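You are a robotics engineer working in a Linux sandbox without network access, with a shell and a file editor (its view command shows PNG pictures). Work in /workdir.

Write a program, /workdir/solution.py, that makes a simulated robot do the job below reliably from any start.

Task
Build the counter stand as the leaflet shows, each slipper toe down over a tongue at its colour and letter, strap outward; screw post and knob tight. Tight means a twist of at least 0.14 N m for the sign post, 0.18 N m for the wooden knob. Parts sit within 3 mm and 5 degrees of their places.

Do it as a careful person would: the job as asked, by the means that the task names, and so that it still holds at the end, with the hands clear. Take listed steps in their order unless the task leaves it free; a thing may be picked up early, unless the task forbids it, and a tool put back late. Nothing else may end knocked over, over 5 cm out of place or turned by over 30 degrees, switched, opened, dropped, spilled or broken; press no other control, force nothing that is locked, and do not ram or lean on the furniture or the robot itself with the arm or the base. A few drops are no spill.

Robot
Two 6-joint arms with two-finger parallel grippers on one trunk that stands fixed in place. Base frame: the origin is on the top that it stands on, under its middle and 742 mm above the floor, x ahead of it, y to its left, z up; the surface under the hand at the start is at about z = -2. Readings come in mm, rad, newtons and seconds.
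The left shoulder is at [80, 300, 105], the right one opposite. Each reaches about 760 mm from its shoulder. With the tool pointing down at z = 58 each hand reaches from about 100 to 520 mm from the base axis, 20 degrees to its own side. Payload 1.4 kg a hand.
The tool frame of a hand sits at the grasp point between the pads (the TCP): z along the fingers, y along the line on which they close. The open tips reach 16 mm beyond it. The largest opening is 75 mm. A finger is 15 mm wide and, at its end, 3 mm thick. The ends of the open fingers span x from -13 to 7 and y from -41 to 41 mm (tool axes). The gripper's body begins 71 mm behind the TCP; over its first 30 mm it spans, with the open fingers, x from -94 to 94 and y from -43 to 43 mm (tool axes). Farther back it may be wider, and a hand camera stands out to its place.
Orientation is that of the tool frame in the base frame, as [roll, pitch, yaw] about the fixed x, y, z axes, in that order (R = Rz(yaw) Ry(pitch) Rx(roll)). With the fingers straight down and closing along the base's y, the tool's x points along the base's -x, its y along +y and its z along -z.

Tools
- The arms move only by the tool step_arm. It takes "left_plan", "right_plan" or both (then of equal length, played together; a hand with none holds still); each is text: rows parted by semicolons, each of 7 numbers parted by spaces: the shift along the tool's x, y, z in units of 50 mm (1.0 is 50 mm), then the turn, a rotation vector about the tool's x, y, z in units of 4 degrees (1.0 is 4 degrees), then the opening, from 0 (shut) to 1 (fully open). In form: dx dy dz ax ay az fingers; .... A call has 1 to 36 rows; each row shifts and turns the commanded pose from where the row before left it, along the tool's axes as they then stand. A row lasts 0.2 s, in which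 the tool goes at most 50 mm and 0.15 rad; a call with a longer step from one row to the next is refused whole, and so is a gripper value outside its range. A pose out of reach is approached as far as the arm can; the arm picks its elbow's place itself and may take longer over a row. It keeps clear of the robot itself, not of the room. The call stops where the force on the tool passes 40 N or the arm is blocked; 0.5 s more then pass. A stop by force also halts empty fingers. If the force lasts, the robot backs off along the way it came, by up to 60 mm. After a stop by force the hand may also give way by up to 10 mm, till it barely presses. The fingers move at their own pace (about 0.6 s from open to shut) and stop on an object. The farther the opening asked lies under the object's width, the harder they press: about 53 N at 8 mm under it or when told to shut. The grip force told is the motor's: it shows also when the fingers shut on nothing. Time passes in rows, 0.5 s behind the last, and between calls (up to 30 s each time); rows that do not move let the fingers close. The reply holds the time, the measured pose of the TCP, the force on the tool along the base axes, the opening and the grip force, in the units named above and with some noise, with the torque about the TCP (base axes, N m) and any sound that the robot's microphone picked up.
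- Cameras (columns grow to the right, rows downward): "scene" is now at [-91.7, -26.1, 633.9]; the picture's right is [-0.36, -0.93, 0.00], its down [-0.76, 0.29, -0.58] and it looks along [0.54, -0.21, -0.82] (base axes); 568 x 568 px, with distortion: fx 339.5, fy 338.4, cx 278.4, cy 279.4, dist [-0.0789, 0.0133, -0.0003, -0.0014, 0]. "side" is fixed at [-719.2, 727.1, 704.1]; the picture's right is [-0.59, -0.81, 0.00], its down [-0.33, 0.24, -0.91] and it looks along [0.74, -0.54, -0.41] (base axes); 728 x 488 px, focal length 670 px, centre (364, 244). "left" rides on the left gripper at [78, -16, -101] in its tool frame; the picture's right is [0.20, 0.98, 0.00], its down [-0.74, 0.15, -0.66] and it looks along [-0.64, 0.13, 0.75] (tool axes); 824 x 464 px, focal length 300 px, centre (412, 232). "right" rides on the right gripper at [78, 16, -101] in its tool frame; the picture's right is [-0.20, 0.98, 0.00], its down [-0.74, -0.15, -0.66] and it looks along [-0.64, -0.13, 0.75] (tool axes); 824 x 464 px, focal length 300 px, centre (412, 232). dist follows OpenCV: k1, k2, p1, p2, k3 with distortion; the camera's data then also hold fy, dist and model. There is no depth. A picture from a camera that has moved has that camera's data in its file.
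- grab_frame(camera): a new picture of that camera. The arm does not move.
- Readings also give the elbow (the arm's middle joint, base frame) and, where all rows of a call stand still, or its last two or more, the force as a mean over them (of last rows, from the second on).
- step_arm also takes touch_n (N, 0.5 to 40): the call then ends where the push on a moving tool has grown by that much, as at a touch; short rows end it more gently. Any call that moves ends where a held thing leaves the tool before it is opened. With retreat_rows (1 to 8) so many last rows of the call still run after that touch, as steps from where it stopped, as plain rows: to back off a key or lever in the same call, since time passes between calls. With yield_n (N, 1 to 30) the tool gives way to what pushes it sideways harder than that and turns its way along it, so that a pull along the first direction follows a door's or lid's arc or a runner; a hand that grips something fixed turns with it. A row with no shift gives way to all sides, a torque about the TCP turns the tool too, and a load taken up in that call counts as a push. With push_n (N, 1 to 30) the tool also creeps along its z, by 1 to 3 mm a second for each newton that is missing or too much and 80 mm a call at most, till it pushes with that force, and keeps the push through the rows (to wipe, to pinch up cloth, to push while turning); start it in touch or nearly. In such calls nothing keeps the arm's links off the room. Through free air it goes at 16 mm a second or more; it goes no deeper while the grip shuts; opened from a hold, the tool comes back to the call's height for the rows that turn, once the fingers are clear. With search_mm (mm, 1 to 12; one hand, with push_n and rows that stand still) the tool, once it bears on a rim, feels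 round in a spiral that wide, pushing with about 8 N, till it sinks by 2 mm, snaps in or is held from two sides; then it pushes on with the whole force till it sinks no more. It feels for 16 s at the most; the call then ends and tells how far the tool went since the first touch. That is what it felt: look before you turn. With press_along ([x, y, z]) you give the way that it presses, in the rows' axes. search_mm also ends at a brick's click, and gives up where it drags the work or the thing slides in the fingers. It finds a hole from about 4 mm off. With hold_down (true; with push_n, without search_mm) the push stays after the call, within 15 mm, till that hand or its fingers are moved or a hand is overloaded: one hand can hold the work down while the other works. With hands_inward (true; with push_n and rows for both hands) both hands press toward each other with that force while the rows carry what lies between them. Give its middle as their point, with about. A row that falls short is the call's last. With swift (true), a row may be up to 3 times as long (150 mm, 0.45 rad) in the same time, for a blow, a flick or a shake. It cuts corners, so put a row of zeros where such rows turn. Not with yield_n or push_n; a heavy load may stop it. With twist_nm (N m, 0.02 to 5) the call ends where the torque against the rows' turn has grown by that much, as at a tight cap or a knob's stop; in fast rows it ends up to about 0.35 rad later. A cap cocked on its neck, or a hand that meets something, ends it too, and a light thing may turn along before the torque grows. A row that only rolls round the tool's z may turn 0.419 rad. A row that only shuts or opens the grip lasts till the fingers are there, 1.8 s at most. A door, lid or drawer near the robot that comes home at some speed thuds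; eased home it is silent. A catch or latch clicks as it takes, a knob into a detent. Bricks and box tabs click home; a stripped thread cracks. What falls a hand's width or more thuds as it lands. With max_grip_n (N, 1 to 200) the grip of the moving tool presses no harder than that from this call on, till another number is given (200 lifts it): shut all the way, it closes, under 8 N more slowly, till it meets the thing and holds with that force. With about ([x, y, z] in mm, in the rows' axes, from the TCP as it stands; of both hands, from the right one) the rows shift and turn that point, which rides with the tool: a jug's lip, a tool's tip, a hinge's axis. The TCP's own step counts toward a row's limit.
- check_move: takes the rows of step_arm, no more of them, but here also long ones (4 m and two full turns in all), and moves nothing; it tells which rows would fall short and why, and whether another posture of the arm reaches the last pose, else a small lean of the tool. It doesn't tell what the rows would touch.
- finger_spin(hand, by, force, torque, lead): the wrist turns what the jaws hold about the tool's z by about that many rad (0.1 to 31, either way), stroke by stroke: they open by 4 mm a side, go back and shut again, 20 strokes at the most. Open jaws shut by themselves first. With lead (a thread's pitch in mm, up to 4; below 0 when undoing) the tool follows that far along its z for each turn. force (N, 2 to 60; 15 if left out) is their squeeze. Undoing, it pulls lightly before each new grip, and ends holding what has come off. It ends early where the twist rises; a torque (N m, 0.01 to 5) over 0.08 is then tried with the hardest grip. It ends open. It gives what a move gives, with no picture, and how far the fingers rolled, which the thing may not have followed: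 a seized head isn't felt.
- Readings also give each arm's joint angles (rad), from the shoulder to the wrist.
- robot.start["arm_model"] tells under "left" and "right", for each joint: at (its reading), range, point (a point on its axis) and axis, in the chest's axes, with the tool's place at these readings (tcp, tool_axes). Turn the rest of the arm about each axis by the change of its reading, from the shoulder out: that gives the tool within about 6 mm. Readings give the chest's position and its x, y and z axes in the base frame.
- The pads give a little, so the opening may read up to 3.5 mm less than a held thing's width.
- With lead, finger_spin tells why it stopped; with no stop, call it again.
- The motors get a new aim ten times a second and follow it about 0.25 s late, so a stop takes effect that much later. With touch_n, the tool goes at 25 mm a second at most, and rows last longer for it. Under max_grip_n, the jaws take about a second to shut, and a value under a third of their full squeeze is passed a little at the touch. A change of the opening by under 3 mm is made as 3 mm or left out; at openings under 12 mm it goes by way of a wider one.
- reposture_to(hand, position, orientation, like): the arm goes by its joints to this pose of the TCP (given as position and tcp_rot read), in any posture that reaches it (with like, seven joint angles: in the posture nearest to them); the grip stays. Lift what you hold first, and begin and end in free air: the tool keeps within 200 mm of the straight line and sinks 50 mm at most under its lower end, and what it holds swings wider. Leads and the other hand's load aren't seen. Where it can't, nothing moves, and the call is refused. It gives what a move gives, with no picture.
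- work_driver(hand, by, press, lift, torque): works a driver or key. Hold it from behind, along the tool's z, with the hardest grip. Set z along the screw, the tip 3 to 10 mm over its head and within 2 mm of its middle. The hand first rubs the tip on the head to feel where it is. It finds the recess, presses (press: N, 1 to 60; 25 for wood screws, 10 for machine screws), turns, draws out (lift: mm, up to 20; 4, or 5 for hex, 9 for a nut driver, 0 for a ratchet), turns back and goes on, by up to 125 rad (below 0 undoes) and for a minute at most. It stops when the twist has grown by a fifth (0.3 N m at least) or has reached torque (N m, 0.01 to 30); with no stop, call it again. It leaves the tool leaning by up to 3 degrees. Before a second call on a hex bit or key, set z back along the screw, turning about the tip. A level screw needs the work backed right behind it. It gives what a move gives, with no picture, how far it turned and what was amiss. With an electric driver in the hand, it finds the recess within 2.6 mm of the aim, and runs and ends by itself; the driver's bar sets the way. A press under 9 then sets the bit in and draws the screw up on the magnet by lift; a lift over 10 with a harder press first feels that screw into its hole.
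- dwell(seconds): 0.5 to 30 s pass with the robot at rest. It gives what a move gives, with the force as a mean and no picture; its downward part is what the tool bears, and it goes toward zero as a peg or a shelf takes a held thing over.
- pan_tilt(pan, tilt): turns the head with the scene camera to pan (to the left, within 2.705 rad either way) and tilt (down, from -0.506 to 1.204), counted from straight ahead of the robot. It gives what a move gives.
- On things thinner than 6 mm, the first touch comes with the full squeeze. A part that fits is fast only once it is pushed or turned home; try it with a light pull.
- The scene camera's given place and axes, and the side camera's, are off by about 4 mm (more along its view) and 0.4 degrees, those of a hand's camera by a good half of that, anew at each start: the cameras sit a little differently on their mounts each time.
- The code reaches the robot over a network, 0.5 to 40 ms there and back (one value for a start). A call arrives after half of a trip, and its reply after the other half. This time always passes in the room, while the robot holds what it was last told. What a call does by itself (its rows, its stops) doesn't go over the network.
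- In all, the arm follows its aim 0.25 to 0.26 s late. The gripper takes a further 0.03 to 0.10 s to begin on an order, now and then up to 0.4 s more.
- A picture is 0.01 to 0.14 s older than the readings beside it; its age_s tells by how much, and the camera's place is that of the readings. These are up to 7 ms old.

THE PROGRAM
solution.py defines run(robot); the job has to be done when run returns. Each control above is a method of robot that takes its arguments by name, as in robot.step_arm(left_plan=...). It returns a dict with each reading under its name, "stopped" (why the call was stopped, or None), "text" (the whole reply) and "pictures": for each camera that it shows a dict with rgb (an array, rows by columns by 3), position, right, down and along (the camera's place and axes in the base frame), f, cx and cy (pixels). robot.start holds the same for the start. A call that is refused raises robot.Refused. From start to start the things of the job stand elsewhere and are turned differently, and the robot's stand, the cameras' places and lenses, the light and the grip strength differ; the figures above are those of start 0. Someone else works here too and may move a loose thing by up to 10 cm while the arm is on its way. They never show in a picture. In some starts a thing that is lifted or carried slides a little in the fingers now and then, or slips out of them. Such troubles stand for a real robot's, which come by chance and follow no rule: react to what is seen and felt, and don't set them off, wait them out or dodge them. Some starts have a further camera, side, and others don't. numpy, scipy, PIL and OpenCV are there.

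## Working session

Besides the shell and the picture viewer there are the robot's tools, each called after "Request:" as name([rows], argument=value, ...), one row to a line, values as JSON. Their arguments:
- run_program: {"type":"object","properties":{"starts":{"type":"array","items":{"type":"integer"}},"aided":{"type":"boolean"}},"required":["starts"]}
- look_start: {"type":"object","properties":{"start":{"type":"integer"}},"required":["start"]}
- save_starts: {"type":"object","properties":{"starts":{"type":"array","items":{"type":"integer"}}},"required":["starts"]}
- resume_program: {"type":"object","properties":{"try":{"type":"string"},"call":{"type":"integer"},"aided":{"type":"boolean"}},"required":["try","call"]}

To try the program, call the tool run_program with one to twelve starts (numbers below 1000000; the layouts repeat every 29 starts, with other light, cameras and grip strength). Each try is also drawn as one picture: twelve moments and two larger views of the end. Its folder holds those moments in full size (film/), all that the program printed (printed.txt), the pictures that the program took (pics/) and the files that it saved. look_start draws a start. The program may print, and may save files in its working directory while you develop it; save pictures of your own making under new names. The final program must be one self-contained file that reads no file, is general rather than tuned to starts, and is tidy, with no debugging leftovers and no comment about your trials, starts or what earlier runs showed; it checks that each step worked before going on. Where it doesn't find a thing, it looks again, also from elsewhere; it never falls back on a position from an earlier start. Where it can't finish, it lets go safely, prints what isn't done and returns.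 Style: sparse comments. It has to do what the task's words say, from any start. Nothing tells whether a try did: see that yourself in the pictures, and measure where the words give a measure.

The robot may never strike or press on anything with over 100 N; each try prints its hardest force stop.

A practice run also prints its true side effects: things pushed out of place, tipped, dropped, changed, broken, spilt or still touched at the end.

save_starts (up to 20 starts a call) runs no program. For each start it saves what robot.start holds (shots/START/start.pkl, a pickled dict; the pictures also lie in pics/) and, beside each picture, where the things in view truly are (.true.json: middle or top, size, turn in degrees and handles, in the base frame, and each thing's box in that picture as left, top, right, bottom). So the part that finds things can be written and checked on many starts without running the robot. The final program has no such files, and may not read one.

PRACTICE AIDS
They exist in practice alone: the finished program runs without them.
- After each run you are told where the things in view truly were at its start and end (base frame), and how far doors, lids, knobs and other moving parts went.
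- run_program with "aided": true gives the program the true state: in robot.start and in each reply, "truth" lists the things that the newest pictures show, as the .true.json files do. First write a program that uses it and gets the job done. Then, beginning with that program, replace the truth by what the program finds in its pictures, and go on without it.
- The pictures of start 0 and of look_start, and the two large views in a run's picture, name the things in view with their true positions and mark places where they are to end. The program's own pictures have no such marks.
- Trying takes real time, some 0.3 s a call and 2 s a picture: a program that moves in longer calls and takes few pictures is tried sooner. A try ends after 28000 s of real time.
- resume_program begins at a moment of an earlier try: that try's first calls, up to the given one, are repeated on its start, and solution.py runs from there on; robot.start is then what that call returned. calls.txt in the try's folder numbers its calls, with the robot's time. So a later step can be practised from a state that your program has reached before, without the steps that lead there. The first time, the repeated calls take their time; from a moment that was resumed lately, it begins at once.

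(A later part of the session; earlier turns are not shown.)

```bash
cd /workdir/dev; cat arm.py
```

```text
# The arms: self-calibration on the base's labels, motion with the joints' friction allowed for, and looking.

class Trouble(Exception):
    pass


def note(*what):  # DEV
    pass  # DEV


def gravity_torque(chain, q):
    Rs, ps = chain.frames(q)
    roots = [chain.foot] + ps[:5]
    masses = [(1, 1.47, [0, 0, -132]), (2, 0.98, [-125, 0, -6]), (3, 0.47, [-20, 0, 55]), (4, 0.4, [35, 0, 0]),
              (5, 0.7, [-86, 0, 41])]
    torque = np.zeros(np.shape(q))
    for k, mass, where in masses:
        p = ps[k] + Rs[k] @ np.array(where, float)
        for j in range(1, k + 1):
            d, a = p - roots[j], Rs[j][..., AXIS[j]]
            torque[..., j] += mass * 9.81e-3 * (d[..., 0] * a[..., 1] - d[..., 1] * a[..., 0])
    return torque


class Calibration:
    """Kalman filter over each arm's joint offsets, passing errors, camera mount, sag and stance, the base's pose, and
    the errors in the poses of the part in the hand and of one part at rest."""

    ARM = np.r_[0.015, 0.015, 0.02, 0.05, 0.04, 0.04, 8e-4, 1e-3, 1e-3, 1.2e-3, 1.5e-3, 1.5e-3, [0.1] * 3,
                1.6, 1.6, 3, [0.003] * 3, 0, 4e-4, 8e-4, 1.5e-3, 0, 0, 2, 2, 1.5, 0.007, 0.016, 0]
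    OFFSET, PASSING, SHIFT, MOUNT, SAG, STANCE = map(slice, (0, 6, 12, 15, 21, 27), (6, 12, 15, 21, 27, 33))
    BASE, HELD, RESTING = slice(66, 70), slice(70, 76), slice(76, 82)

    def __init__(self):
        self.x, self.spread = np.zeros(82), np.r_[self.ARM, self.ARM, np.zeros(16)]
        self.P = np.diag(self.spread ** 2)

    def part(self, arm, which, x=None):
        return (self.x if x is None else x)[arm.slot:][which]

    def base(self, x=None):
        x = (self.x if x is None else x)[self.BASE]
        return pose(rz(x[3]), x[:3])

    def reset(self, slot, cover, value=0):
        self.P[slot], self.P[:, slot] = 0, 0
        self.x[slot], self.P[slot, slot] = value, cover

    def set_base(self, T, spread):
        self.reset(self.BASE, np.diag(np.square(spread)), [*T[:3, 3], heading(T[:3, 0])])

    def moved(self, arm, amount):
        i, keep = arm.slot + np.r_[self.PASSING, self.SHIFT], np.exp(-amount / 0.5 - np.repeat([0.1, 0], [6, 3]))
        self.x[i] *= keep
        self.P[i] *= keep[:, None]
        self.P[:, i] *= keep
        self.P[i, i] += (1 - keep ** 2) * self.spread[i] ** 2

    def distrust(self, arm):
        i = arm.slot + np.r_[self.SHIFT]
        self.spread[i] = 2.0
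        self.P[i, i] += 25

    def slopes(self, predict, x):
        guess = inv(predict(x))
        return np.array([untwist(guess @ predict(x + d)) for d in np.eye(len(x)) * 1e-5]).T / 1e-5

    def doubt(self, predict):
        J = self.slopes(predict, self.x)
        return J @ self.P @ J.T

    def update(self, predict, seen, fit, floor=0.0, gate=np.inf):
        noise = np.linalg.inv(fit.info + np.diag([1e-3] * 3 + [3.0] * 3))
        x, further, noise = self.x, noise @ fit.pull, noise + floor
        for _ in range(2):
            J = self.slopes(predict, x)
            miss = untwist(inv(predict(x)) @ seen) + further + J @ (x - self.x)
            S = np.linalg.inv(J @ self.P @ J.T + noise)
            K = self.P @ J.T @ S
            x = self.x + K @ miss
        self.surprise = miss @ S @ miss
        if self.surprise > gate:
            return False
        A = np.eye(len(x)) - K @ J
        self.x, self.P = x, A @ self.P @ A.T + K @ noise @ K.T
        return True


class Drive:
    """Learns how far each joint stays off its aim: friction, which grows with the load, and a bias."""

    def __init__(self):
        self.x = np.array([[3.6, 4, 0.5, 7, 7.5, 6.8], [0, 1.05, 1.65, 2, 4, 0], [0] * 6, [0] * 6]).T * 1e-3
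        spread = np.array([[1, 1.5, 1, 2, 1.5, 1.5], [0, 0.2, 0.3, 1, 2, 0], [0, 0.5, 0.9, 2, 2, 0], [1, 1.5, 1.5, 2, 1, 1]])
        self.P = np.array([np.diag(np.square(s * 1e-3)) for s in spread.T])

    def lag(self, load):
        return self.x[:, 0] + self.x[:, 1] * np.abs(load)

    def bias(self, load):
        return self.x[:, 2] * load + self.x[:, 3]

    def learn(self, way, load, off):
        for j in np.flatnonzero(way):
            h, P = np.array([-way[j], -way[j] * abs(load[j]), load[j], 1]), self.P[j]
            P[3, 3] += 0.0004 ** 2
            gain = P @ h / (h @ P @ h + 0.003 ** 2)
            self.x[j] += gain * np.clip(off[j] - h @ self.x[j], -0.01, 0.01)
            P -= np.outer(gain, h @ P)


class Arm:
    SAG = np.array([0, 0.6, 0.5, 5.7, 3.0, 0]) * 1e-3
    PLAY = np.array([2.5, 0.6, 0.4, 0.4, 0.8, 0.6]) * 1e-3

    def __init__(self, rig, name):
        self.rig, self.name, self.chain, self.motors = rig, name, Chain(name), Chain(name)
        self.slot, self.drive = 0 if name == "left" else len(Calibration.ARM), Drive()
        self.slack, self.held, self.cast, self.opening = np.zeros(6), None, None, 75.0
        self.read(rig.robot.start)
        self.aim, self.last = self.reading.copy(), self.reading.copy()
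        self.blank = View(rig.robot.start["pictures"][name])
        self.told_mount = inv(self.motors.fk(self.reading)) @ self.blank.told
        self.set_limits()

    def read(self, reply):
        T = pose(Rot.from_euler("xyz", reply[self.name + "_tcp_rot"]).as_matrix(), reply[self.name + "_position"])
        s = self.motors.side
        q = (np.delete(reply[self.name + "_joint angles"], 2) - [0, 0, 0, 0, np.pi / 2, 0]) * [s, 1, 1, 1, -s, s]
        F, w = self.motors.fk(q), np.array([0.01, 0.01, 0.01, 1.5, 1.5, 1.5])
        J, miss = self.motors.jac(q) * w[:, None], np.r_[T[:3, 3] - F[:3, 3], rotvec(T[:3, :3] @ F[:3, :3].T)] * w
        self.reading = q + np.linalg.solve(J.T @ J + np.eye(6), J.T @ miss)
        self.load = gravity_torque(self.motors, self.reading)
        self.gap, self.squeeze = reply[self.name + "_finger_gap"], reply[self.name + "_finger_force"]
        self.force, self.torque = (np.array(reply[self.name + k]) for k in ("_contact_force", "_torque"))

    def set_limits(self):
        offset = self.rig.cal.part(self, Calibration.OFFSET)
        self.chain.lo = self.motors.lo + np.maximum(offset, -0.02) + [0.02, 0.02, 0.2, 0.02, 0.02, 0.02]
        self.chain.hi = self.motors.hi + np.minimum(offset, 0.02) - 0.02

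    def error(self, q, x=None, load=None):
        cal = self.rig.cal
        offset, passing, sag = (cal.part(self, which, x) for which in (cal.OFFSET, cal.PASSING, cal.SAG))
        load = gravity_torque(self.motors, q) if load is None else load
        return offset + passing + (self.SAG + sag) * load + np.tanh(load / 0.05) * [0, 0, 0, 0, 0.0015, 0]

    def mount(self, x=None):
        return self.told_mount @ twist(self.rig.cal.part(self, Calibration.MOUNT, x))

    def stance(self, x=None):
        cal = self.rig.cal
        return shifted(twist(cal.part(self, cal.STANCE, x)), self.chain.foot + cal.part(self, cal.SHIFT, x))

    @property
    def q(self):
        return self.reading + self.slack + self.error(self.reading, None, self.load)

    def tool(self, x=None):
        T = self.motors.fk(self.reading + self.slack + self.error(self.reading, x, self.load))
        return self.stance(x) @ shifted(T, -self.chain.foot)

    T = property(tool)

    def camera(self, x=None):
        return self.tool(x) @ self.mount(x)

    @property
    def other(self):
        return self.rig.arms[self.name == "left"]

    def body(self):
        hand = hand_balls(self.gap)
        return np.vstack([hand, self.held.balls(self.held.grip)]) if self.held else hand

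    def balls(self, q=None):
        P, r = arm_balls(self.chain, self.q if q is None else q, self.body())
        return P.reshape(-1, 3), np.resize(r, P.size // 3)

    def space(self, hand=None, ignore=(), alone=False):
        solids = [s for name, group in self.rig.solids().items() if name not in ignore for s in group]
        return Space(self.chain, self.body() if hand is None else hand, solids, None if alone else self.other.balls(),
                     self.rig.floor)

    def rows(self, aims):
        Ts = self.motors.fk(np.vstack([self.aim, aims]))
        rows = [np.r_[untwist(inv(a) @ b) / [50, 50, 50, 4 * DEG, 4 * DEG, 4 * DEG], self.opening / 75]
                for a, b in zip(Ts, Ts[1:])]
        return {self.name + "_plan": ";".join(" ".join("%.6f" % v for v in row) for row in rows)}

    def allowed(self, aims):
        aims = np.clip(aims, self.motors.lo, self.motors.hi)[::-1][::len(aims) // 36 + 1][::-1]
        return "short by" not in self.rig.robot.check_move(**self.rows(aims))["text"]

    def send(self, aims, rest=1, **options):
        """Play motor aims as rows; tells why the arm stopped, if it did."""
        aims = np.clip(np.reshape(aims, (-1, 6)), self.motors.lo, self.motors.hi)
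        steps = [self.aim]
        for aim in aims:
            steps += self.split(steps[-1], aim)
        steps = steps[1:] + steps[-1:] * rest
        for i in range(0, len(steps), 36):
            part = np.array(steps[i:i + 36])
            reply = self.rig.call("step_arm", **self.rows(part), **options)
            stop = reply["stopped"] or ("out of reach" if "out of reach" in reply["text"] else None)
            self.aim = part[-1]
            if "commanded pose is now the measured" in reply["text"]:
                self.aim = self.reading.copy()
            elif stop:
                self.anchor()
            self.track(part[:0] if stop else part)
            if stop:
                note(self.name, stop)
                if self.held and "left the tool" in stop:
                    self.lose()
                return stop
        return None

    def let_go(self):
        thing, self.held = self.held, None
        thing.T, thing.hand = thing.place, None
        thing.squash(np.eye(4), 1)
        return thing

    def lose(self):
        thing = self.let_go()
        thing.lost = True
        raise Trouble("the %s slipped out of the fingers" % thing.name)

    def split(self, a, b):
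        far, turn = apart(*self.motors.fk(np.array([a, b])))
        return [b] if far < 49 and turn < 0.147 else self.split(a, (a + b) / 2) + self.split((a + b) / 2, b)

    def anchor(self):
        """Command the pose where the arm stands, since rows count from the commanded pose."""
        self.aim = np.clip(self.reading, self.motors.lo, self.motors.hi)
        T = self.motors.fk(self.aim)
        try:
            self.rig.call("reposture_to", hand=self.name, position=T[:3, 3].tolist(),
                          orientation=Rot.from_matrix(T[:3, :3]).as_euler("xyz").tolist(),
                          like=list(self.rig.reply[self.name + "_joint angles"]))
        except self.rig.robot.Refused as refusal:
            note("anchor refused", refusal)

    def track(self, aims):
        amount, lag = 0, 1.4 * self.drive.lag(self.load)
        self.way = np.zeros(6)
        for aim in [*aims, None]:
            now = self.reading
            if aim is not None:
                aim = aim + self.drive.bias(self.load)
                now = np.clip(self.last, aim - lag, aim + lag)
                self.way = np.sign(aim - now) * (np.abs(aim - now) > 0.9 * lag)
            self.slack = np.clip(self.slack - (now - self.last), -self.PLAY, self.PLAY)
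            amount += np.linalg.norm(now - self.last)
            self.last = now
        self.rig.cal.moved(self, amount)
        self.chain.stance = self.stance()

    def learn(self):
        self.drive.learn(self.way, self.load, self.reading - self.aim)

    def aims_for(self, qs):
        """Motor aims that lead each joint by its friction, so that the links pass through qs."""
        qs = np.array(qs)
        before, loads = np.vstack([self.q, qs[:-1]]), gravity_torque(self.motors, qs)
        lags, biases = self.drive.lag(loads), self.drive.bias(loads)
        lead, slack, aims = np.clip((self.aim + biases[0] - self.reading) / lags[0], -1, 1), self.slack, []
        for q, step, lag in zip(qs - self.error(qs, None, loads) - biases, qs - before, lags):
            share = np.clip(np.abs(step) / 0.0015, 0, 1)
            lead = lead + share * (np.sign(step) - lead)
            slack = slack + share * (-np.sign(step) * self.PLAY - slack)
            aims.append(q - slack + lead * lag)
        return np.array(aims)

    def follow(self, way):
        qs, pace = [], 34 if self.held else 44
        for a, b in zip(way, way[1:]):
            Ts = self.chain.fk(np.linspace(a, b, 7))
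            length = 6 * max(max(d, t * 320) for d, t in map(apart, Ts, Ts[1:]))
            qs += [a + (b - a) * s for s in eased(max(length, travel(a, b) / 2), pace)]
        aims = self.aims_for(qs)
        if not self.allowed(aims):
            return False
        if self.send(aims):
            raise Trouble("the %s arm was stopped on its way" % self.name)
        self.learn()
        return True

    def goto(self, q):
        space = self.space()
        for margin, rounds in ((24, 100), (14, 200), (7, 400)):
            way = space.path(self.q, q, margin, rounds)
            if way and self.follow(way):
                return
        raise Trouble("no clear way for the %s arm" % self.name)

    def through(self, Ts, rest=1, **options):
        qs, room = self.chain.ik(np.array(Ts))
        if room.min() < -0.03:
            raise Trouble("out of the %s arm's reach" % self.name)
        return self.send(self.aims_for(qs), rest, **options)

    def line(self, T, pace=15.0, **options):
        return self.trace([T], pace, **options)

    def trace(self, Ts, pace, **options):
        Ts = [self.T, *Ts]
        marks = np.cumsum([0] + [max(far, turn * 200, 1e-3) for far, turn in map(apart, Ts, Ts[1:])])
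        where = np.interp(eased(marks[-1], pace) * marks[-1], marks, np.arange(len(Ts))) - 1e-9
        return self.through([blend(Ts[int(s)], Ts[int(s) + 1], s % 1) for s in where], **options)

    def settle(self, T, within=0.5, point=(0, 0, 0), tries=4, back=4 * UP):
        """Come to T from the same side each time, allowing for the miss of the time before."""
        goal, start = self.chain.ik(np.array([T, shifted(T, back)]))[0]
        way, load = np.where(goal > start, 1, -1), gravity_torque(self.motors, goal)
        lag = self.drive.lag(load)
        lead = way * (lag + self.PLAY) - self.error(goal) - self.drive.bias(load)
        for k in range(tries):
            wound = start + lead - way * (2.8 * lag + 2 * self.PLAY)
            first = start + lead - way * 0.5 * lag
            self.send([wound, wound, *(first + (goal + lead - first) * s for s in (0, 0.4, 0.7, 0.9, 1))])
            self.learn()
            miss = at(self.T, point) - at(T, point)
            note("   settle", way, (goal - self.q) * 1000, (self.aim - self.reading) * 1000, miss)
            if np.linalg.norm(miss) < within:
                return True
            lead = lead + (goal - self.q) * (1 if k == 0 else 0.6)
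        return False

    def jaws(self, gap, rest=2, **options):
        self.opening = float(np.clip(gap, 0, 75))
        return self.send([], rest, **options)

    def look(self):
        pic = self.rig.robot.grab_frame(camera=self.name)["pictures"][self.name]
        view = View(pic, self.cast)
        for hull in hand_hulls(self.chain.side, self.gap):
            view.hide(at(inv(self.mount()), hull))
        view.T, view.arm = self.camera(), self
        view.balls = arm_balls(self.other.chain, self.other.q, hand_balls(self.other.gap))
        self.rig.record(view, pic, self)  # DEV
        return view

    def fit_mount(self):
        view = self.look()
        view.hidden[:], view.T = False, np.eye(4)
        fit = Fit(finger_outline(self.chain.side, self.gap), view, inv(self.mount()), variance([3, 3, 3, 0.3, 0.3, 0.3]), 16)
        note(self.name, "mount", fit.share, fit.x)
        return fit.share > 0.6 and self.rig.cal.update(lambda x: inv(self.mount(x)), fit.T, fit)

    def viewpoints(self, points, near, far, low=40, high=90, toward=None, count=6000):
        """Postures from which all the points show in the hand's picture."""
        rng, middle = self.rig.rng, np.mean(points, 0)
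        turn = rng.uniform(-np.pi, np.pi, count) if toward is None else toward[0] + toward[1] * rng.uniform(-1, 1, count)
        R = spin(2, turn) @ spin(1, (90 + rng.uniform(low, high, count)) * DEG) @ spin(2, rng.uniform(-np.pi, np.pi, count))
        C = np.tile(np.eye(4), (count, 1, 1))
        C[:, :3, 3] = middle - R[:, :, 2] * rng.uniform(near, far, (count, 1))
        C[:, :3, :3] = R @ spin(1, rng.uniform(-0.5, 0.5, count)) @ spin(0, rng.uniform(-0.5, -0.1, count))
        q, room = self.chain.ik(C @ inv(self.mount()))
        q, C = q[room > 0.05], C[room > 0.05]
        ok = self.frames(points, C)
        return q[ok], C[ok]

    def frames(self, points, C=None):
        C = self.camera() if C is None else C
        self.blank.hidden[:] = False
        for hull in hand_hulls(self.chain.side, self.gap):
            self.blank.hide(at(inv(self.mount()), hull), 8)
        P = (points - C[..., None, :3, 3]) @ C[..., :3, :3]
        return (self.blank.shows(self.blank.pixels(P), 12) & (P[..., 2] > 50)).all(-1)

    def take_best(self, q, cost, margin=25, avoid=None):
        space, room = self.space(), self.space()
        room.other = avoid or room.other
        order = np.argsort(cost)[:2000]
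        for i in range(0, len(order), 40):
            some = q[order[i:i + 40]]
            for goal in some[room.clearance(some) > margin][:1]:
                way = space.path(self.q, goal, min(margin, 22), 80)
                if way and self.follow(way):
                    return True
        return False

    def fold(self):
        lifted, folded = self.q, self.parked()
        lifted[1], folded[0] = -0.1, lifted[0]
        self.follow([self.q, lifted, folded, self.parked()])

    def park(self):
        if travel(self.q, self.parked()) > 30:
            self.goto(self.parked())

    def parked(self):
        return np.array([-self.chain.side * 1.2, -0.5, 1.5, 1.2, 0, 0])


def eased(length, pace):
    """Shares of a way, in steps of at most pace, with a gentle start and end."""
    for n in range(1, 400):
        k = np.arange(n)
        speed = np.minimum(np.minimum((k + 1) / 2, ((n - k) / 4) ** 1.4), 1)
        if speed.sum() * pace >= length:
            break
    return np.cumsum(speed) / speed.sum()


class Rig:
    def __init__(self, robot):
        self.robot, self.cal, self.rng = robot, Calibration(), np.random.default_rng(1)
        self.arms = [Arm(self, "left"), Arm(self, "right")]
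        self.reply, self.free_slots, self.resting, self.head = robot.start, list(range(6)), None, np.eye(4)
        self.cal.set_base(pose(p=[2000, 0, BASE_H]), [1] * 4)
        tongues = [Tongue("tongue %d" % (k + 1)) for k in range(6)]
        slippers = [Slipper("%s slipper %d" % (colour, k % 2 + 1), colour) for k, (colour, _) in enumerate(PLACES)]
        self.things = {t.name: t for t in [Rack(tongues), *tongues, *slippers, Sign(), Post(), Knob(), Leaflet()]}
        self.fixed = {"mast": [drum(pose(), 62, -20, 130), drum(pose(p=[-45, 0, 0]), 65, 130, 800)],
                      "plates": [box(pose(p=[61, y, 0]), [43, 80, 18]) for y in (-265, 265)]}

    @property
    def floor(self):
        return self.cal.base()[2, 3] - BASE_H

    def record(self, *a):  # DEV
        pass  # DEV

    def call(self, name, **arguments):
        self.reply = getattr(self.robot, name)(**arguments)
        for arm in self.arms:
            arm.read(self.reply)
        return self.reply

    def solids(self):
        out = dict(self.fixed, base=[drum(self.cal.base(), BASE_R, -BASE_H, 0)])
        out.update({name: t.solids(t.T) for name, t in self.things.items() if t.T is not None and not t.hand})
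        return out

    def visible(self, eye, P, balls, names, colour=None):
        """Which points are neither behind something else nor in front of something of the same colour."""
        D = P - eye
        ok = np.ones(len(P), bool)
        groups = [(t.name, t.colour, t.solids(t.place)) for t in self.things.values() if t.T is not None and not t.lost]
        for owner, shade, solids in groups + [("base", None, [drum(self.cal.base(), BASE_R, -BASE_H, 0)])]:
            alike = colour is not None and (shade == colour or {shade, colour} == {"wood", "orange"})
            for solid in solids * (owner not in names):
                ok &= ray_entry(solid, eye, D, 1.0 if shade else -1.0) > (9 if alike else 1)
        C, r = balls[0] - eye, balls[1] + 1
        t = np.clip(D @ C.T / (D * D).sum(1)[:, None], 0, 1)
        return ok & ((C * C).sum(1) - 2 * t * (D @ C.T) + t * t * (D * D).sum(1)[:, None] > r * r).all(1)

    def screened(self, outline, T, view, names, colour):
        def seen(eye):
            groups = outline(eye)
            ok = self.visible(view.T[:3, 3], at(T, np.vstack([g[1] for g in groups])), view.balls, names, colour)
            parts = np.split(ok, np.cumsum([len(g[1]) for g in groups]))
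            return [(g[0], *(a[k] for a in g[1:])) for g, k in zip(groups, parts) if k.any()]
        return seen

    def fit(self, thing, view, guess, prior, reach=6):
        names = [t.name for t in (thing, *thing.seats)]
        return Fit(self.screened(thing.outline, guess, view, names, thing.colour), view, guess, prior, reach)

    def loosen(self, thing, spread, pivot=np.eye(4)):
        """Take the thing's pose as unsure: about the TCP if it is held, else about pivot."""
        if thing.hand:
            self.cal.reset(self.cal.HELD, variance(spread, inv(thing.grip)))
        else:
            self.cal.reset(self.cal.RESTING, variance(spread, pivot))
            self.resting = thing

    def update(self, view, place, fit, floor=0.0, gate=60):
        cal, before = self.cal, inv(self.cal.base())
        ok = cal.update(lambda x: inv(view.arm.camera(x)) @ place(x), inv(view.T) @ fit.T, fit, floor, gate)
        for arm in self.arms:
            arm.chain.stance = arm.stance()
            if arm.held:
                arm.held.grip = arm.held.grip @ twist(cal.x[cal.HELD])
        for thing in self.things.values():
            if thing.mounted:
                thing.T = cal.base() @ before @ thing.T
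        if self.resting:
            self.resting.T = self.resting.T @ twist(cal.x[cal.RESTING])
        cal.x[cal.HELD] = cal.x[cal.RESTING] = 0
        return ok

    def sight(self, thing, view, share=0.5):
        """Correct the poses of a loosened thing and of the arms by a picture from a hand that has not moved since."""
        cal, arm = self.cal, view.arm

        def place(x):
            if thing.hand:
                return thing.hand.tool(x) @ thing.grip @ twist(x[cal.HELD])
            return (cal.base(x) @ inv(cal.base()) @ thing.T if thing.mounted else thing.T) @ twist(x[cal.RESTING])

        view.T = arm.camera()
        prior = cal.doubt(lambda x: inv(arm.camera(x)) @ place(x)) + thing.vagueness
        trials = [view.project(at(thing.place @ twist(d), thing.cloud[:, :3])) for d in (0 * prior[0], *np.linalg.cholesky(prior).T)]
        reach = 2 + 2 * np.sqrt(np.square(trials[1:] - trials[0]).sum((0, 2)))[view.shows(trials[0])].max(initial=2)
        fit = self.fit(thing, view, thing.place, 2 * prior, min(reach, 16))
        fit.ok = fit.met > 12 and fit.share > share and self.update(view, place, fit, thing.vagueness)
        note("  sight", thing.name, arm.name, fit.ok, fit.shown, fit.share, round(reach), fit.x * [1, 1, 1, 57, 57, 57, 1], cal.surprise)
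        return fit

    def sight_base(self, view, rough=False):
        guess, view.T = self.cal.base(), view.arm.camera()
        if rough:
            guess = seek_base(view, guess, 70, [0])[1] if self.free_slots else guess
            outline = self.screened(base_outline([]), self.cal.base(), view, ["base"], None)
            guess = Fit(outline, view, guess, variance([15, 15, 15, 4, 4, 4]), 12).T
        prior = variance([5, 5, 5, 1, 1, 1] if rough else [2, 2, 2, 0.3, 0.3, 0.3])
        fit = Fit(self.screened(base_outline(self.free_slots), self.cal.base(), view, ["base"], None), view, guess, prior, 4)
        floor = variance([0.08] * 3 + [0.03] * 3)
        ok = fit.met > 25 and fit.share > 0.6 and self.update(view, self.cal.base, fit, floor, 45)
        if not ok and fit.shown > 60 and not rough:
            return self.sight_base(view, True)
        if not ok and fit.met > 60 and fit.share > 0.8:
            self.cal.distrust(view.arm)
            ok = self.update(view, self.cal.base, fit, floor, 45)
        note("  base", view.arm.name, ok, round(fit.met), fit.share, fit.x * [1, 1, 1, 57, 57, 57, 1], getattr(self.cal, "surprise", 0))
        return ok

    def observe(self, arms, *things):
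        """Look through the hands' cameras; tells for each thing whether it showed about where it was expected."""
        views = [arm.look() for arm in arms]
        for view in views:
            self.sight_base(view)
        return [any([self.sight(thing, view).ok for view in views]) for thing in things]

    def calibrate(self, arm, count=6):
        points, used = at(self.cal.base(), ring(70, 0, 6)[0]), []
        for _ in range(count + 4):
            q, C = arm.viewpoints(points, 190, 420, 25, 90, count=20000)
            away = C[:, :3, 3] - self.cal.base()[:3, 3]
            cost = np.linalg.norm(away, axis=1) + 0.5 * np.hypot(away[:, 0], away[:, 1]) + 0.1 * travel(q, arm.q)
            if used:
                cost -= 130 * np.min([np.linalg.norm((q - u) * [1, 1.5, 1.5, 1, 1, 0.7], axis=1) for u in used], 0)
            if arm.take_best(q, cost, 45 if len(used) < 2 else 30) and self.sight_base(arm.look(), True):
                used.append(arm.q)
            if len(used) == count:
                break
        arm.set_limits()
        if len(used) < 3:
            raise Trouble("the %s hand's camera does not find the base" % arm.name)
```

```bash
cd /workdir/dev; cat carry.py parts.py
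```

```text
# Taking a part, passing it from hand to hand where the grip does not suit its place, and watching it.

STEADY = (0.6, 0.2, 0.6, 0.4, 1.5, 0.4)


class Goal:
    """A pose on the stand, reached straight down from rise above it, with room for a clockwise twist there."""

    def __init__(self, base, T, rise, cost, twist):
        self.base, self.local, self.rise, self.cost, self.twist = base, inv(base()) @ T, rise, cost, twist

    @property
    def T(self):
        return self.base() @ self.local


def offset(thing, T):
    return at(inv(T), thing.place[:3, 3])


def opening(width):
    return min(width + (12 if width < 10 else 16), 75)


def backed(W, way, far):
    """Tool poses drawn back along the fingers (way 0), straight up (1), or between the two."""
    d = way * UP - (1 - way) * W[..., :3, 2]
    out = W.copy()
    out[..., :3, 3] += far * d / (np.linalg.norm(d, axis=-1, keepdims=True) + 1e-9)
    return out


def price(arm, thing, W, widths, rise, lenient=0):
    """Cost of each tool pose for taking or leaving the thing there, and the best way to back off."""
    best, ways = np.full(len(W), np.inf), np.zeros(len(W))
    for way in (0, 0.5, 1):
        q, room = arm.chain.ik(np.stack([W, backed(W, 1, rise / 2), backed(W, 1, rise), backed(W, way, 36)], 1))
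        room, clear = room.min(1) + 0.012 * lenient, np.zeros(len(W))
        todo = (room > 0.01) & np.isinf(best) & (way == 0 or thing.name != "post")
        for width in np.unique(widths[todo]):
            i = np.flatnonzero(todo & (widths == width))
            space = arm.space(hand_balls(min(width + 10, 75), 7), [thing.name], True)
            gaps = space.gaps(q[i].reshape(-1, 6), 25).reshape(len(i), 4, 2, -1)
            gaps[:, :, 1, -2 * len(FINGER_BALLS):] = 8 + 8 * (gaps[:, :, 1, -2 * len(FINGER_BALLS):] - 8)
            clear[i] = gaps.min((1, 2, 3)) + lenient
        ok = todo & (clear > 8)
        best[ok], ways[ok] = 0.12 / (room[ok] + 0.03) + 5 / (clear[ok] - 5.5) + 0.3 * way, way
    return best, ways


class Carrier(Scout):
    HANDOVER = 3.0

    def goal(self, T, rise, cost=0.0, twist=0.0):
        return Goal(self.rig.cal.base, T, rise, cost, twist)

    def place_costs(self, arm, thing, G, widths, goals, lenient=0):
        W = np.concatenate([goal.T @ G for goal in goals])
        rise, widths = np.repeat([goal.rise for goal in goals], len(G))[:, None], np.tile(widths, len(goals))
        cost, ways = price(arm, thing, W, widths, rise, lenient)
        for share, forfeit in ((0.5, np.inf), (1, 3), (1.5, 1), (2, 0.5)) if goals[0].twist else ():
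            ok = np.isfinite(cost)
            W = np.concatenate([goal.T @ pose(rz(-goal.twist * share)) @ G for goal in goals])
            cost[ok] += np.where(np.isinf(price(arm, thing, W[ok], widths[ok], 0, lenient)[0]), forfeit, 0)
        return cost.reshape(len(goals), -1) + [[goal.cost] for goal in goals], ways.reshape(len(goals), -1)

    def sharing(self, thing, G, width):
        """Cost of each of the thing's grasps for a second hand, while one holds it by G."""
        if not hasattr(thing, "hands"):
            hands = [np.vstack([hand_balls(opening(w)), PALM_BALLS - [0, 0, 40, 0]]) for w in thing.widths]
            thing.hands = np.array([at(g, h[:, :3]) for g, h in zip(thing.grasps, hands)]), hands[0][:, 3]
        first = hand_balls(opening(width))
        facing = thing.grasps[:, :3, 2] @ G[:3, 2]
        cost, i = np.full(len(facing), np.inf), np.flatnonzero((facing < 0.5) & (thing.costs < MAKESHIFT))
        clear = ball_gaps(thing.hands[0][i], thing.hands[1], at(G, first[:, :3]), first[:, 3]).min((1, 2), initial=40)
        cost[i] = np.where(clear > 9, 8 / np.maximum(clear - 5, 1) + np.maximum(facing[i], 0) * 3, np.inf)
        return cost + self.HANDOVER

    def values(self, thing, goals, depth):
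        """For each arm and grasp, the cost of getting the thing to a goal with at most depth handovers."""
        some, like = thing.kinds
        values = [self.place_costs(arm, thing, thing.grasps[some], thing.widths[some], goals)[0].min(0)[like] + thing.costs
                  for arm in self.rig.arms]
        if depth and not hasattr(type(thing), "pairs"):
            type(thing).pairs = np.array([self.sharing(thing, G, w) for G, w in zip(thing.grasps, thing.widths)])
        for _ in range(depth):
            values = [np.minimum(values[k], (thing.pairs + values[1 - k]).min(1) + thing.costs) for k in (0, 1)]
        return values

    def bring(self, thing, goals):
        """Get the thing into a hand that can set it at one of the goals; gives that goal and the way to back off."""
        for _ in range(9):
            if not thing.hand:
                self.take(thing, goals)
                continue
            cost, ways = self.place_costs(thing.hand, thing, inv(thing.grip)[None], np.array([thing.width]), goals)
            k = int(cost.argmin())
            note("bring", thing.name, thing.hand.name, cost.min())
            if cost.min() < 6 or not self.hand_over(thing, goals, cost.min()):
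                if np.isfinite(cost.min()):
                    return goals[k], ways[k, 0]
                self.put_down(thing, goals)
        raise Trouble("no way to bring the %s to its place" % thing.name)

    def pick_costs(self, thing, goals):
        """Cost of the whole way to a goal for each arm and first grasp, and the ways to approach."""
        costs, ways = zip(*(price(arm, thing, thing.T @ thing.grasps, thing.widths, thing.lift) for arm in self.rig.arms))
        for depth in (0, 2):
            total = np.array(costs) + np.minimum(self.values(thing, goals, depth), MAKESHIFT + thing.costs) + thing.misses
            if total.min() < 7:
                break
        return total, np.array(ways)

    def take(self, thing, goals):
        rig, rack = self.rig, self.rig.things["rack"]
        holder = rack if thing in rack.seats else thing
        self.glance(holder)
        self.make_sure(holder)
        total, ways = self.pick_costs(thing, goals)
        k, g = np.unravel_index(total.argmin(), total.shape)
        if np.isinf(total[k, g]):
            holder.rough = True
            raise Trouble("neither hand can take the %s" % thing.name)
        arm, G, width, way = rig.arms[k], thing.grasps[g], thing.widths[g], ways[k, g]
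        note("TAKE", thing.name, arm.name, "grasp", g, G[:3, 3], G[:3, 2], width, "cost", total[k, g], way)
        arm.opening = opening(width)
        arm.gap = max(arm.gap, arm.opening)
        planned = thing.T @ G
        self.approach(arm, planned, way)
        view = arm.look()
        rig.sight_base(view)
        rig.loosen(thing, [4, 4, 1.5, 2, 2, 5] if thing.fallen else thing.spread, thing.level_axes(thing.T))
        thing.misses[k] += 0.7 * (np.abs(thing.grasps - G).max((1, 2)) < 0.4)
        if not rig.sight(thing, view, 0.7).ok:
            holder.rough = True
            return
        W = thing.T @ G
        if apart(W, planned)[0] > 12 or np.isinf(price(arm, thing, W[None], np.array([width]), thing.lift, 2)[0][0]):
            return
        if self.close_on(arm, W, way, width, thing):
            rack.fill({tongue: seat for tongue, seat in rack.seats.items() if tongue is not thing})
            self.attach(thing, arm, width, thing.T @ thing.turned_by(G))
            thing.source, thing.misses = thing.T, 0 * thing.misses
            arm.line(shifted(arm.T, thing.lift * thing.rising()), 9)
            if total[k, g] > MAKESHIFT:
                self.put_down(thing, goals)

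    def approach(self, arm, W, way):
        poses = np.array([backed(W, way, far) for far in (60, 48, 36)])
        q, room = arm.chain.ik(poses)
        if ball_gaps(*arm.balls(np.vstack([q, arm.chain.ik(W)[0]])), *arm.other.balls()).min() < 50 and not arm.other.held:
            arm.other.park()
        self.travel(arm, q[np.argmax(np.where(room > 0, arm.space().clearance(q, 14), -99))])

    def travel(self, arm, q):
        if not arm.other.held and not arm.space().path(arm.q, q, 20, 25):
            arm.other.park()
        arm.goto(q)

    def close_on(self, arm, W, way, width, thing):
        start = arm.T
        stop = arm.trace([backed(W, way, 30), backed(W, way, 1.5)], 10)
        miss = at(inv(W), arm.T[:3, 3])
        if not stop and (abs(miss[1]) > 1 or np.linalg.norm(miss) > 2):
            stop = arm.line(W, 2)
        if not stop:
            arm.jaws(0, 2 if thing.squeeze > 20 else 9, max_grip_n=thing.squeeze)
        note("closed", arm.gap, width, arm.squeeze, miss, untwist(inv(W) @ arm.T) * [1, 1, 1, 57, 57, 57])
        if not stop and max(width - thing.give, 0.3 * width) < arm.gap < width + 5:
            return True
        arm.jaws(opening(width))
        arm.line(start)
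        return False

    def attach(self, thing, arm, width, T):
        thing.hand, thing.width, thing.grip, arm.held = arm, width, inv(arm.T) @ T, thing
        thing.squash(inv(thing.grip), min(arm.gap / width, 1))

    def check_held(self, thing, spread=(2, 1, 2, 1.5, 3, 1.5), beside=None):
        rig = self.rig
        views = [thing.hand.look(), thing.hand.other.look()]
        for view in views:
            rig.sight_base(view)
            if beside:
                rig.sight(beside, view)
        for spread in (spread, (6, 1, 6, 3, 10, 3)):
            rig.loosen(thing, spread)
            fits = [rig.sight(thing, view) for view in views]
            if any(fit.ok for fit in fits) and all(fit.ok or fit.shown < 30 for fit in fits):
                return
        if not any(fit.ok for fit in fits):
            if thing.hand.gap < 0.3 * thing.width:
                thing.hand.lose()
            raise Trouble("the %s is not in the hand as expected" % thing.name)

    def release(self, thing, way, gap=None):
        arm = thing.hand
        arm.let_go()
        arm.jaws(gap or min(thing.width + 10, 75))
        self.withdraw(arm, way)

    def withdraw(self, arm, way):
        poses = np.array([backed(arm.T, way, far) for far in (36, 48, 60, 25, 12)])
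        q, room = arm.chain.ik(poses)
        arm.line(poses[np.argmax(np.where(room > -0.01, arm.space().clearance(q, 12), room - 99))], 12)

    def put_down(self, thing, goals=None):
        """Lay what a hand holds on a free spot of the table, from which it can be brought to the goals."""
        rig, arm, n = self.rig, thing.hand, 3000
        rests = rig.rng.integers(isinstance(thing, Post) * 2, len(thing.rests), n)
        T = np.tile(np.eye(4), (n, 1, 1))
        T[:, :3, :3] = spin(2, rig.rng.uniform(0, 2 * np.pi, n))
        T[:, :3, 3] = rig.rng.uniform([140, -560, rig.floor + 1], [520, 560, rig.floor + 1], (n, 3))
        T = T @ np.array([pose(p=at(rest, thing.middle) * [-1, -1, 0]) @ rest for rest in thing.rests])[rests]
        P = thing.cloud[:, :3] @ np.swapaxes(T[:, :3, :3], 1, 2) + T[:, None, :3, 3]
        room = np.min([(solid_distance(s, P) - thing.cloud[:, 3]).min(1) for s in arm.space().solids], 0)
        cost, ways = price(arm, thing, T @ inv(thing.grip), np.full(n, thing.width), 30, 2)
        cost += np.where(room > 10, 40 / np.maximum(room, 1), np.inf) + 4 * (rests > 0)
        spots = np.argsort(cost + rig.rng.uniform(0, 2, n))[:min(np.isfinite(cost).sum(), 80)]
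        if not len(spots):
            raise Trouble("no room to put the %s down" % thing.name)
        values = self.values(thing, goals, 2) if goals else ()
        for k in spots if goals else ():
            cost[k] += min(50, *((price(a, thing, T[k] @ thing.grasps, thing.widths, thing.lift)[0] + v).min() for a, v in zip(rig.arms, values)))
        k = spots[cost[spots].argmin()]
        note("PUT DOWN", thing.name, T[k, :3, 3], rests[k], cost[k])
        self.travel(arm, arm.chain.ik(shifted(T[k], 30 * UP) @ inv(thing.grip))[0])
        arm.line(shifted(T[k], -2 * UP) @ inv(thing.grip), 5)
        self.release(thing, ways[k])
        thing.rough, thing.fallen = True, rests[k] > 0 or isinstance(thing, Tongue)

    def meetings(self, thing, G):
        """Postures in which the hand that has the thing offers it so that the other can take it by G, best first."""
        giver, taker, rng, n = thing.hand, thing.hand.other, self.rig.rng, 12000
        T = np.tile(np.eye(4), (n, 1, 1))
        T[:, :3, :3] = Rot.random(n, rng).as_matrix()
        T[:, :3, 3] = rng.uniform([170, -130, 110], [480, 130, 380], (n, 3)) - T[:, :3, :3] @ thing.middle
        back = pose(p=[0, 0, -55])
        (qa, ra), (qb, rb) = (arm.chain.ik(np.stack([T @ g, T @ g @ back], 1)) for arm, g in ((giver, inv(thing.grip)), (taker, G)))
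        room = np.minimum(ra.min(1), rb.min(1))
        cost = 0.25 / np.maximum(room, 0.01) + travel(qa[:, 0], giver.q) / 900 + T[:, 2, 3] / 300
        found = []
        spaces = [giver.space(alone=True), taker.space(hand_balls(75), alone=True)]
        for i in [i for i in np.argsort(cost)[:120] if room[i] > 0.08]:
            if min(space.clearance(q[i], 31).min() for space, q in zip(spaces, (qa, qb))) > 30:
                both = [arm_balls(arm.chain, q[i, 0], PALM_BALLS[:2]) for arm, q in ((giver, qa), (taker, qb))]
                if ball_gaps(*both[0], *both[1]).min() > 25:
                    found.append((cost[i], qa[i, 0]))
                    break
        return found

    def hand_over(self, thing, goals, limit):
        rig, giver, taker = self.rig, thing.hand, thing.hand.other
        total = self.sharing(thing, inv(thing.grip), thing.width) + self.values(thing, goals, 1)[rig.arms.index(taker)]
        best = (limit + 1, None, None)
        for g in np.argsort(total)[:40]:
            if total[g] + 1.5 < best[0]:
                best = min([best] + [(total[g] + cost, g, q) for cost, q in self.meetings(thing, thing.grasps[g])], key=lambda b: b[0])
        _, g, q = best
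        if g is None:
            return False
        G, width = thing.grasps[g], thing.widths[g]
        note("PASS", thing.name, "to", taker.name, g, G[:3, 3], G[:3, 2], width, total[g], best[0])
        if ball_gaps(*giver.balls(q), *taker.balls()).min() < 40:
            taker.park()
        self.travel(giver, q)
        taker.opening = opening(width + 4)
        taker.gap = max(taker.gap, taker.opening)
        taker.goto(taker.chain.ik(backed(thing.place @ G, 0, 55))[0])
        self.check_held(thing)
        T = thing.place
        if np.isinf(self.sharing(thing, inv(thing.grip), thing.width - 8)[g]) or taker.chain.ik(T @ G)[1] < 0:
            return True
        if self.close_on(taker, T @ G, 0, width, thing):
            giver.held = None
            giver.jaws(opening(thing.width))
            self.attach(thing, taker, width, T)
            giver.line(backed(giver.T, 0, 55), 14)
            self.check_held(thing)
        return True

    def watch(self, arm, points, names, postures, facing=None):
        """Bring the idle hand's camera to where it sees the points from another side than the working hand's does."""
        rig, watcher, middle = self.rig, arm.other, np.mean(points, 0)
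        own, avoid = unit(middle - arm.camera()[:3, 3]), arm.balls(np.array(postures))
        q, C = (a[:900] for a in watcher.viewpoints(points, 140, 480, 0, 70, count=20000))
        room = watcher.space()
        room.other = avoid
        q, C = np.vstack([watcher.q, q]), np.vstack([[watcher.camera()], C])
        free = np.concatenate([room.clearance(some, 27) > 26 for some in np.array_split(q, len(q) // 60 + 1)])
        stay, free[0] = free[0] and watcher.frames(points), True
        q, eyes = q[free], C[free, :3, 3]
        far = np.linalg.norm(middle - eyes, axis=1)
        rays = (middle - eyes) / far[:, None]
        cost = far / 150 + 2.5 * (rays @ own) ** 2 + travel(q, watcher.q) / 1500
        if facing is not None:
            cost += 3 * np.maximum(0.4 - np.abs(rays @ facing), 0)
        cost[0] += -0.8 if stay else 99
        body = arm_balls(arm.chain, arm.q, hand_balls(arm.gap))
        order = np.argsort(cost)[:150]
        q, cost = q[order], cost[order] + [5 * (1 - rig.visible(eye, points, body, names).mean()) for eye in eyes[order]]
        note("watch", len(free), free.sum(), cost.min())
        if not (stay and order[cost.argmin()] == 0) and not watcher.take_best(q[order != 0], cost[order != 0], 24):
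            watcher.park()
# The loose parts: looks, bulk, and the ways in which a hand can take them.

MAKESHIFT = 20.0  # cost of a grasp that only serves to move a thing to a better spot


def fan(point, closing, first, angles, width, cost=0.0):
    """Grasps at one point, the hand swung round the line on which it closes, with its camera on either side."""
    closing = np.array(closing, float)
    return [(pose(axes(rot(closing * a * DEG) @ first, closing * s), point), width, cost) for a in angles for s in (1, -1)]


def above(G, z):
    """The grasp raised till fingers that come from above keep clear of the level z."""
    low = (at(G, FINGER_BALLS[:, :3] * [1, 0, 1])[:, 2] - FINGER_BALLS[:, 3]).min()
    return shifted(G, np.clip(z + 2 - low, 0, 16) * UP) if G[2, 2] < -0.2 else G


class Thing:
    lift = 16.0
    squeeze, give = 200, 6
    swings = ()
    rests = [np.eye(4)]
    seats = {}
    spread = [5, 5, 0.8, 0.1, 0.1, 5]
    play = [0.2, 0.2, 2, 0.1, 0.1, 0.1], np.eye(4)
    vagueness = variance([0.1, 0.1, 0.2, 0.1, 0.1, 0.3])

    def __init__(self, name, colour, pieces, bulk, cloud, grasps):
        self.name, self.colour, self.bulk, self.cloud = name, colour, bulk, cloud
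        self.T = self.hand = self.grip = self.source = self.home = None
        self.mounted = self.lost = self.fallen = self.rough = False
        self.shape(pieces)
        if grasps:
            hands = np.array([np.column_stack([at(G, hand_balls(w + 18)[:, :3]), hand_balls(w, 7)[:, 3]]) for G, w, _ in grasps])
            clear = np.min([(solid_distance(s, hands[..., :3]) - hands[..., 3]).min(1) for s in bulk], 0) > 7
            clear |= np.array([cost for _, _, cost in grasps]) >= MAKESHIFT
            self.grasps, self.widths, self.costs = (np.array(a)[clear] for a in zip(*grasps))
            self.misses = np.zeros((2, len(self.grasps)))
            traits = self.grasps[:, 2] if self.swings else self.grasps.reshape(-1, 16)
            self.kinds = np.unique(traits.round(3) + 0.0, return_index=True, return_inverse=True, axis=0)[1:]

    def shape(self, pieces):
        self.pieces = pieces
        self.points = np.vstack([P for _, P in pieces])
        self.middle = (self.points.min(0) + self.points.max(0)) / 2
        self.outline = silhouette(pieces, min(2.5, np.ptp(self.points, axis=0).max() / 30))

    def squash(self, G, share):
        pass

    def turned_by(self, G):
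        return np.eye(4)

    def solids(self, T):
        return [(T @ S, half, round_) for S, half, round_ in self.bulk]

    def balls(self, T):
        return np.column_stack([at(T, self.cloud[:, :3]), self.cloud[:, 3]])

    def level_axes(self, T):
        return pose(T[:3, :3].T, self.middle)

    def rising(self):
        return self.T[:3, 2] if self.T[2, 2] > 0.99 else UP

    @property
    def place(self):
        return self.hand.T @ self.grip if self.hand else self.T


class Tongue(Thing):
    lift = 28.0
    spread = [2, 2, 0.8, 0.5, 0.5, 1]
    play = [0.3, 0.3, 3, 2, 1, 0.7], pose(p=[0, 0, 11])
    rests = [pose(rx(90 * DEG), 2 * UP)]

    def __init__(self, name):
        a = np.linspace(0, np.pi, 17)
        face = np.vstack([[[-18, 0], [18, 0]], np.column_stack([18 * np.cos(a), 104 + 18 * np.sin(a)])])
        P = np.array([[x, y, z] for x, z in face for y in (-2, 2)])
        swings, grasps = range(-130, 131, 10), []
        for flat, edge, cost in ((103, 93, 0), (72, 64, 0.4), (28, 24, 1)):
            grasps += fan([0, 0, flat], [0, 1, 0], -UP, swings, 4, cost) + fan([0, 0, edge], [1, 0, 0], -UP, swings, 36, cost)
        bulk = [box(pose(p=[0, 0, 52]), [18, 2, 52]), drum(pose(rx(90 * DEG), [0, 0, 104]), 18, -2, 2)]
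        cloud = np.vstack([balls([x, 0, 7], [x, 0, 110], 11, 8) for x in (-10, 10)])
        super().__init__(name, "wood", [("wood", P)], bulk, cloud, grasps)


class Slipper(Thing):
    """Origin under the middle of the sole, y toward the toe; the figures are those of a right foot."""

    squeeze, give = 5.5, 15
    rests = [np.eye(4), pose(ry(np.pi) @ rx(-19 * DEG), 44 * UP), pose(ry(np.pi) @ rx(22 * DEG), 48 * UP),
             pose(ry(90 * DEG), 31 * UP), pose(ry(-90 * DEG), 31 * UP)]
    play = [2, 2, 2, 4, 3, 4], pose(p=[0, 65, 15])
    vagueness = variance([0.3, 0.3, 0.3, 0.3, 0.5, 0.3])
    SOLE = [[-10.2, -81.6], [10.9, -81.3], [22.9, -73.2], [28.2, -58.4], [28.7, -32.1], [30.5, -12.2], [32.9, 8.1],
            [33.6, 27.6], [31.8, 51.1], [24.4, 67.6], [12.6, 78.5], [-3.9, 82.4], [-20, 77.6], [-30.1, 64.2],
            [-32.6, 46.7], [-33.1, 23.7], [-31.2, 4.3], [-28.2, -14.7], [-27.2, -36.6], [-27.2, -60.7], [-21.8, -73.6]]
    FLANK = [[4.9, 0.1, 0.2], [1.7, 3.3, 3.6], [0.9, 8.7, 8.1], [1.3, 15.9, 14.4], [2.4, 18.5, 16.6]]
    ARCHES = [[[-28.8, -5.1, 17.1], [-29, 4.6, 23.8], [-26.5, 4.4, 36.7], [-15.9, 6.8, 46.6], [0.2, 7.1, 48.5],
               [15.5, 7.6, 45.8], [26.9, 5.1, 35.5], [30.3, 2.2, 24.8], [30, -6, 16.8]],
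              [[-30.7, 14.2, 15], [-30.3, 14.5, 24.1], [-26.6, 13, 34.7], [0, 12, 40], [25.4, 13.1, 34.1],
               [31.1, 14.3, 24.4], [30.8, 14, 15]],
              [[-31.5, 40, 14.1], [-30.3, 40.2, 21.4], [-25.9, 40.5, 29.4], [-15.1, 40, 33.1], [22.2, 40.2, 28.2],
               [29.8, 40.9, 21.7], [31.1, 40.1, 14.4]],
              [[-27.2, 61.6, 14.9], [-28, 60, 20.2], [-21.4, 59.4, 26.2], [-12.4, 58.8, 28.3], [-2, 57.3, 29.4],
               [7.7, 56.1, 28.9], [18.2, 54.9, 26.4], [26.7, 54.8, 20.5], [25.6, 56.4, 15.5]]]

    def __init__(self, name, colour):
        grasps = []
        for y, width, cost in ((-58, 54, 0), (-36, 55.5, 0.1), (-16, 57, 0.3), (22, 64, 0.8), (42, 64, 1)):
            grasps += fan([0.4, y, 10], [1, 0, 0], -UP, range(0, 360, 10), width, cost)
        grasps = [(above(G, 0), width, cost) for G, width, cost in grasps]
        for a in range(-100, 101, 10):
            grasps += fan([0, -54, 9.2] - 16 * polar((90 + a) * DEG), UP, [0, 1, 0], [a], 18.4, 0.3)
        for a in range(-70, 71, 10):
            grasps += [(above(G, 17), 54, MAKESHIFT) for G, _, _ in fan([12 * np.sin(a * DEG), 31.5, 20], [0, 1, 0], -UP, [a], 0)]
        bulk = [box(pose(p=[0, -27, 9]), [28, 27, 9]), drum(pose(p=[0, -54, 0]), 27.5, 0, 18.5),
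                drum(pose(p=[-1, 51, 0]), 30, 0, 17), box(pose(p=[0, 26, 12]), [32, 28, 12]),
                box(pose(rx(-21 * DEG), [0, 29, 28]), [25, 27, 11])]
        cloud = np.vstack([balls([x, -63, 9], [x, 62, 9], 17, 7) for x in (-13, 13)] + [[[0, 18, 22, 32], [0, 40, 14, 26]]])
        super().__init__(name, colour, self.model(colour, None), bulk, cloud, grasps)
        self.foot, self.rightness, self.strain = None, 0.0, np.eye(4)

    def wear(self, foot):
        self.foot = foot
        self.shape([(colour, at(self.strain, P)) for colour, P in self.model(self.colour, foot)])

    def squash(self, G, share):
        """The foam narrows as a whole along the line on which the fingers close."""
        self.strain = G @ np.diag([1, share, 1, 1]) @ inv(G)
        self.wear(self.foot)

    @classmethod
    def model(cls, colour, foot):
        edge = smooth(cls.SOLE, True)
        t = np.roll(edge, -1, 0) - np.roll(edge, 1, 0)
        inward = t[:, ::-1] * [-1, 1] / np.linalg.norm(t, axis=1, keepdims=True)
        sole = np.vstack([np.column_stack([edge + inward * d, np.interp(edge[:, 1], [-80, 80], z)]) for d, *z in cls.FLANK])
        y = np.tile(edge[:, 1], len(cls.FLANK))
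        strap = np.vstack([smooth(a, False) for a in cls.ARCHES])
        pieces = [P - [0.2, 0, 0] for P in (sole[y < -4], sole[y > -16], strap)]
        if not foot:
            pieces = [P + np.outer(np.interp(P[:, 1], [35, 60, 82], [0, 1.6, 4]), [1, 0, 0]) for P in pieces]
        return [(colour, P * [-1 if foot == "L" else 1, 1, 1]) for P in pieces]


def round_grasps(heights, swings, width, turns=24):
    return [g for z, cost in heights for a in np.arange(turns) * 2 * np.pi / turns
            for g in fan([0, 0, z], polar(a), -UP, swings, width, cost)]


class Post(Thing):
    lift = 26.0
    swings = (45, 60, 75, 90)
    rests = [pose(p=14 * UP), np.eye(4), pose(rx(90 * DEG), 12.5 * UP)]

    def __init__(self):
        pieces = [("wood", lathe([(12.5, 14), (12.5, 190)])), (None, lathe([(12.4, 0), (12.4, 13)], 12))]
        bulk = [drum(pose(), 12.5, 0, 190), drum(pose(), 4, 190, 251)]
        cloud = np.vstack([balls([0, 0, 8], [0, 0, 184], 15, 12), balls([0, 0, 203], [0, 0, 247], 7, 5)])
        super().__init__("post", "wood", pieces, bulk, cloud, round_grasps([(174, 0), (100, 1)], self.swings, 25))


class Sign(Thing):
    play = [0.5, 0.5, 3, 0.5, 0.5, 4], np.eye(4)
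    rests = [np.eye(4), pose(rx(90 * DEG), 10 * UP), pose(ry(90 * DEG), 60 * UP)]

    def __init__(self):
        grasps = []
        for x in (-40, 0, 40):
            grasps += fan([x, 0, 34], [0, 1, 0], -UP, range(-180, 180, 10), 20, abs(x) / 200)
            grasps += fan([x, 0, 25], UP, [0, 1, 0], range(0, 360, 15), 50, 1)
            for skew in (-40, -20, 20, 40):
                grasps += fan([x, 0, 42], polar((90 + skew) * DEG), -UP, range(-70, 71, 20), 20 + abs(skew), MAKESHIFT + abs(skew) / 10)
        cloud = np.vstack([balls([-49, 0, z], [49, 0, z], 17, 6) for z in (12, 38)])
        super().__init__("sign", "pink", [("pink", corners([-60, -10, 0], [60, 10, 50]))],
                         [box(pose(p=[0, 0, 25]), [60, 10, 25])], cloud, grasps)

    def turned_by(self, G):
        """Fingers that close askew turn the sign square to themselves."""
        skew = np.arctan(-G[0, 1] / G[1, 1]) if abs(G[1, 1]) > 0.5 else 0
        return pose(rz(skew), G[:3, 3]) @ pose(p=-G[:3, 3])


class Knob(Thing):
    swings = (0.1, 15, 30, 38, 45, 52, 60, 75, 90)
    rests = [np.eye(4), pose(rx(np.pi), 28 * UP), pose(rx(75 * DEG), 10.7 * UP), pose(rx(90 * DEG), 16 * UP)]

    def __init__(self):
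        head = lathe([(11, 14), (16, 18), (16, 25), (15, 27), (12.5, 28)])
        super().__init__("knob", "wood", [("wood", head), ("wood", lathe([(11, 0), (11, 15)]))], [drum(pose(), 16, 0, 28)],
                         np.array([[0, 0, 16, 20.0]]), round_grasps([(22, 0)], self.swings, 32))


class Rack(Thing):
    SEATS = [pose(p=[0, y, 5]) for y in range(-100, 101, 40)]

    def __init__(self, tongues):
        super().__init__("rack", "wood", [("wood", corners([-30, -120, 0], [30, 120, 22]))],
                         [box(pose(p=[0, 0, 11]), [30, 120, 11])], balls([0, -100, 11], [0, 100, 11], 30, 3), None)
        self.fill(dict(zip(tongues, self.SEATS)))

    def fill(self, seats):
        self.seats = seats
        self.shape(self.pieces[:1] + [("wood", at(T, tongue.points)) for tongue, T in seats.items()])
        self.outline = silhouette(self.pieces[:1] + [(None, at(T, corners([-19, -5, 15], [19, 5, 122]))) for T in seats.values()])


class Leaflet(Thing):
    def __init__(self):
        board = at(LEAFLET_LEAN, corners([0, -210, 0], [1, 210, 303]))
        bulk = [box(LEAFLET_LEAN @ pose(p=[0, 0, 152]), [4, 213, 154]), box(pose(p=[100, 0, 0]), [100, 213, 4])]
        super().__init__("leaflet", "light", [("light", board)], bulk, None, None)
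```

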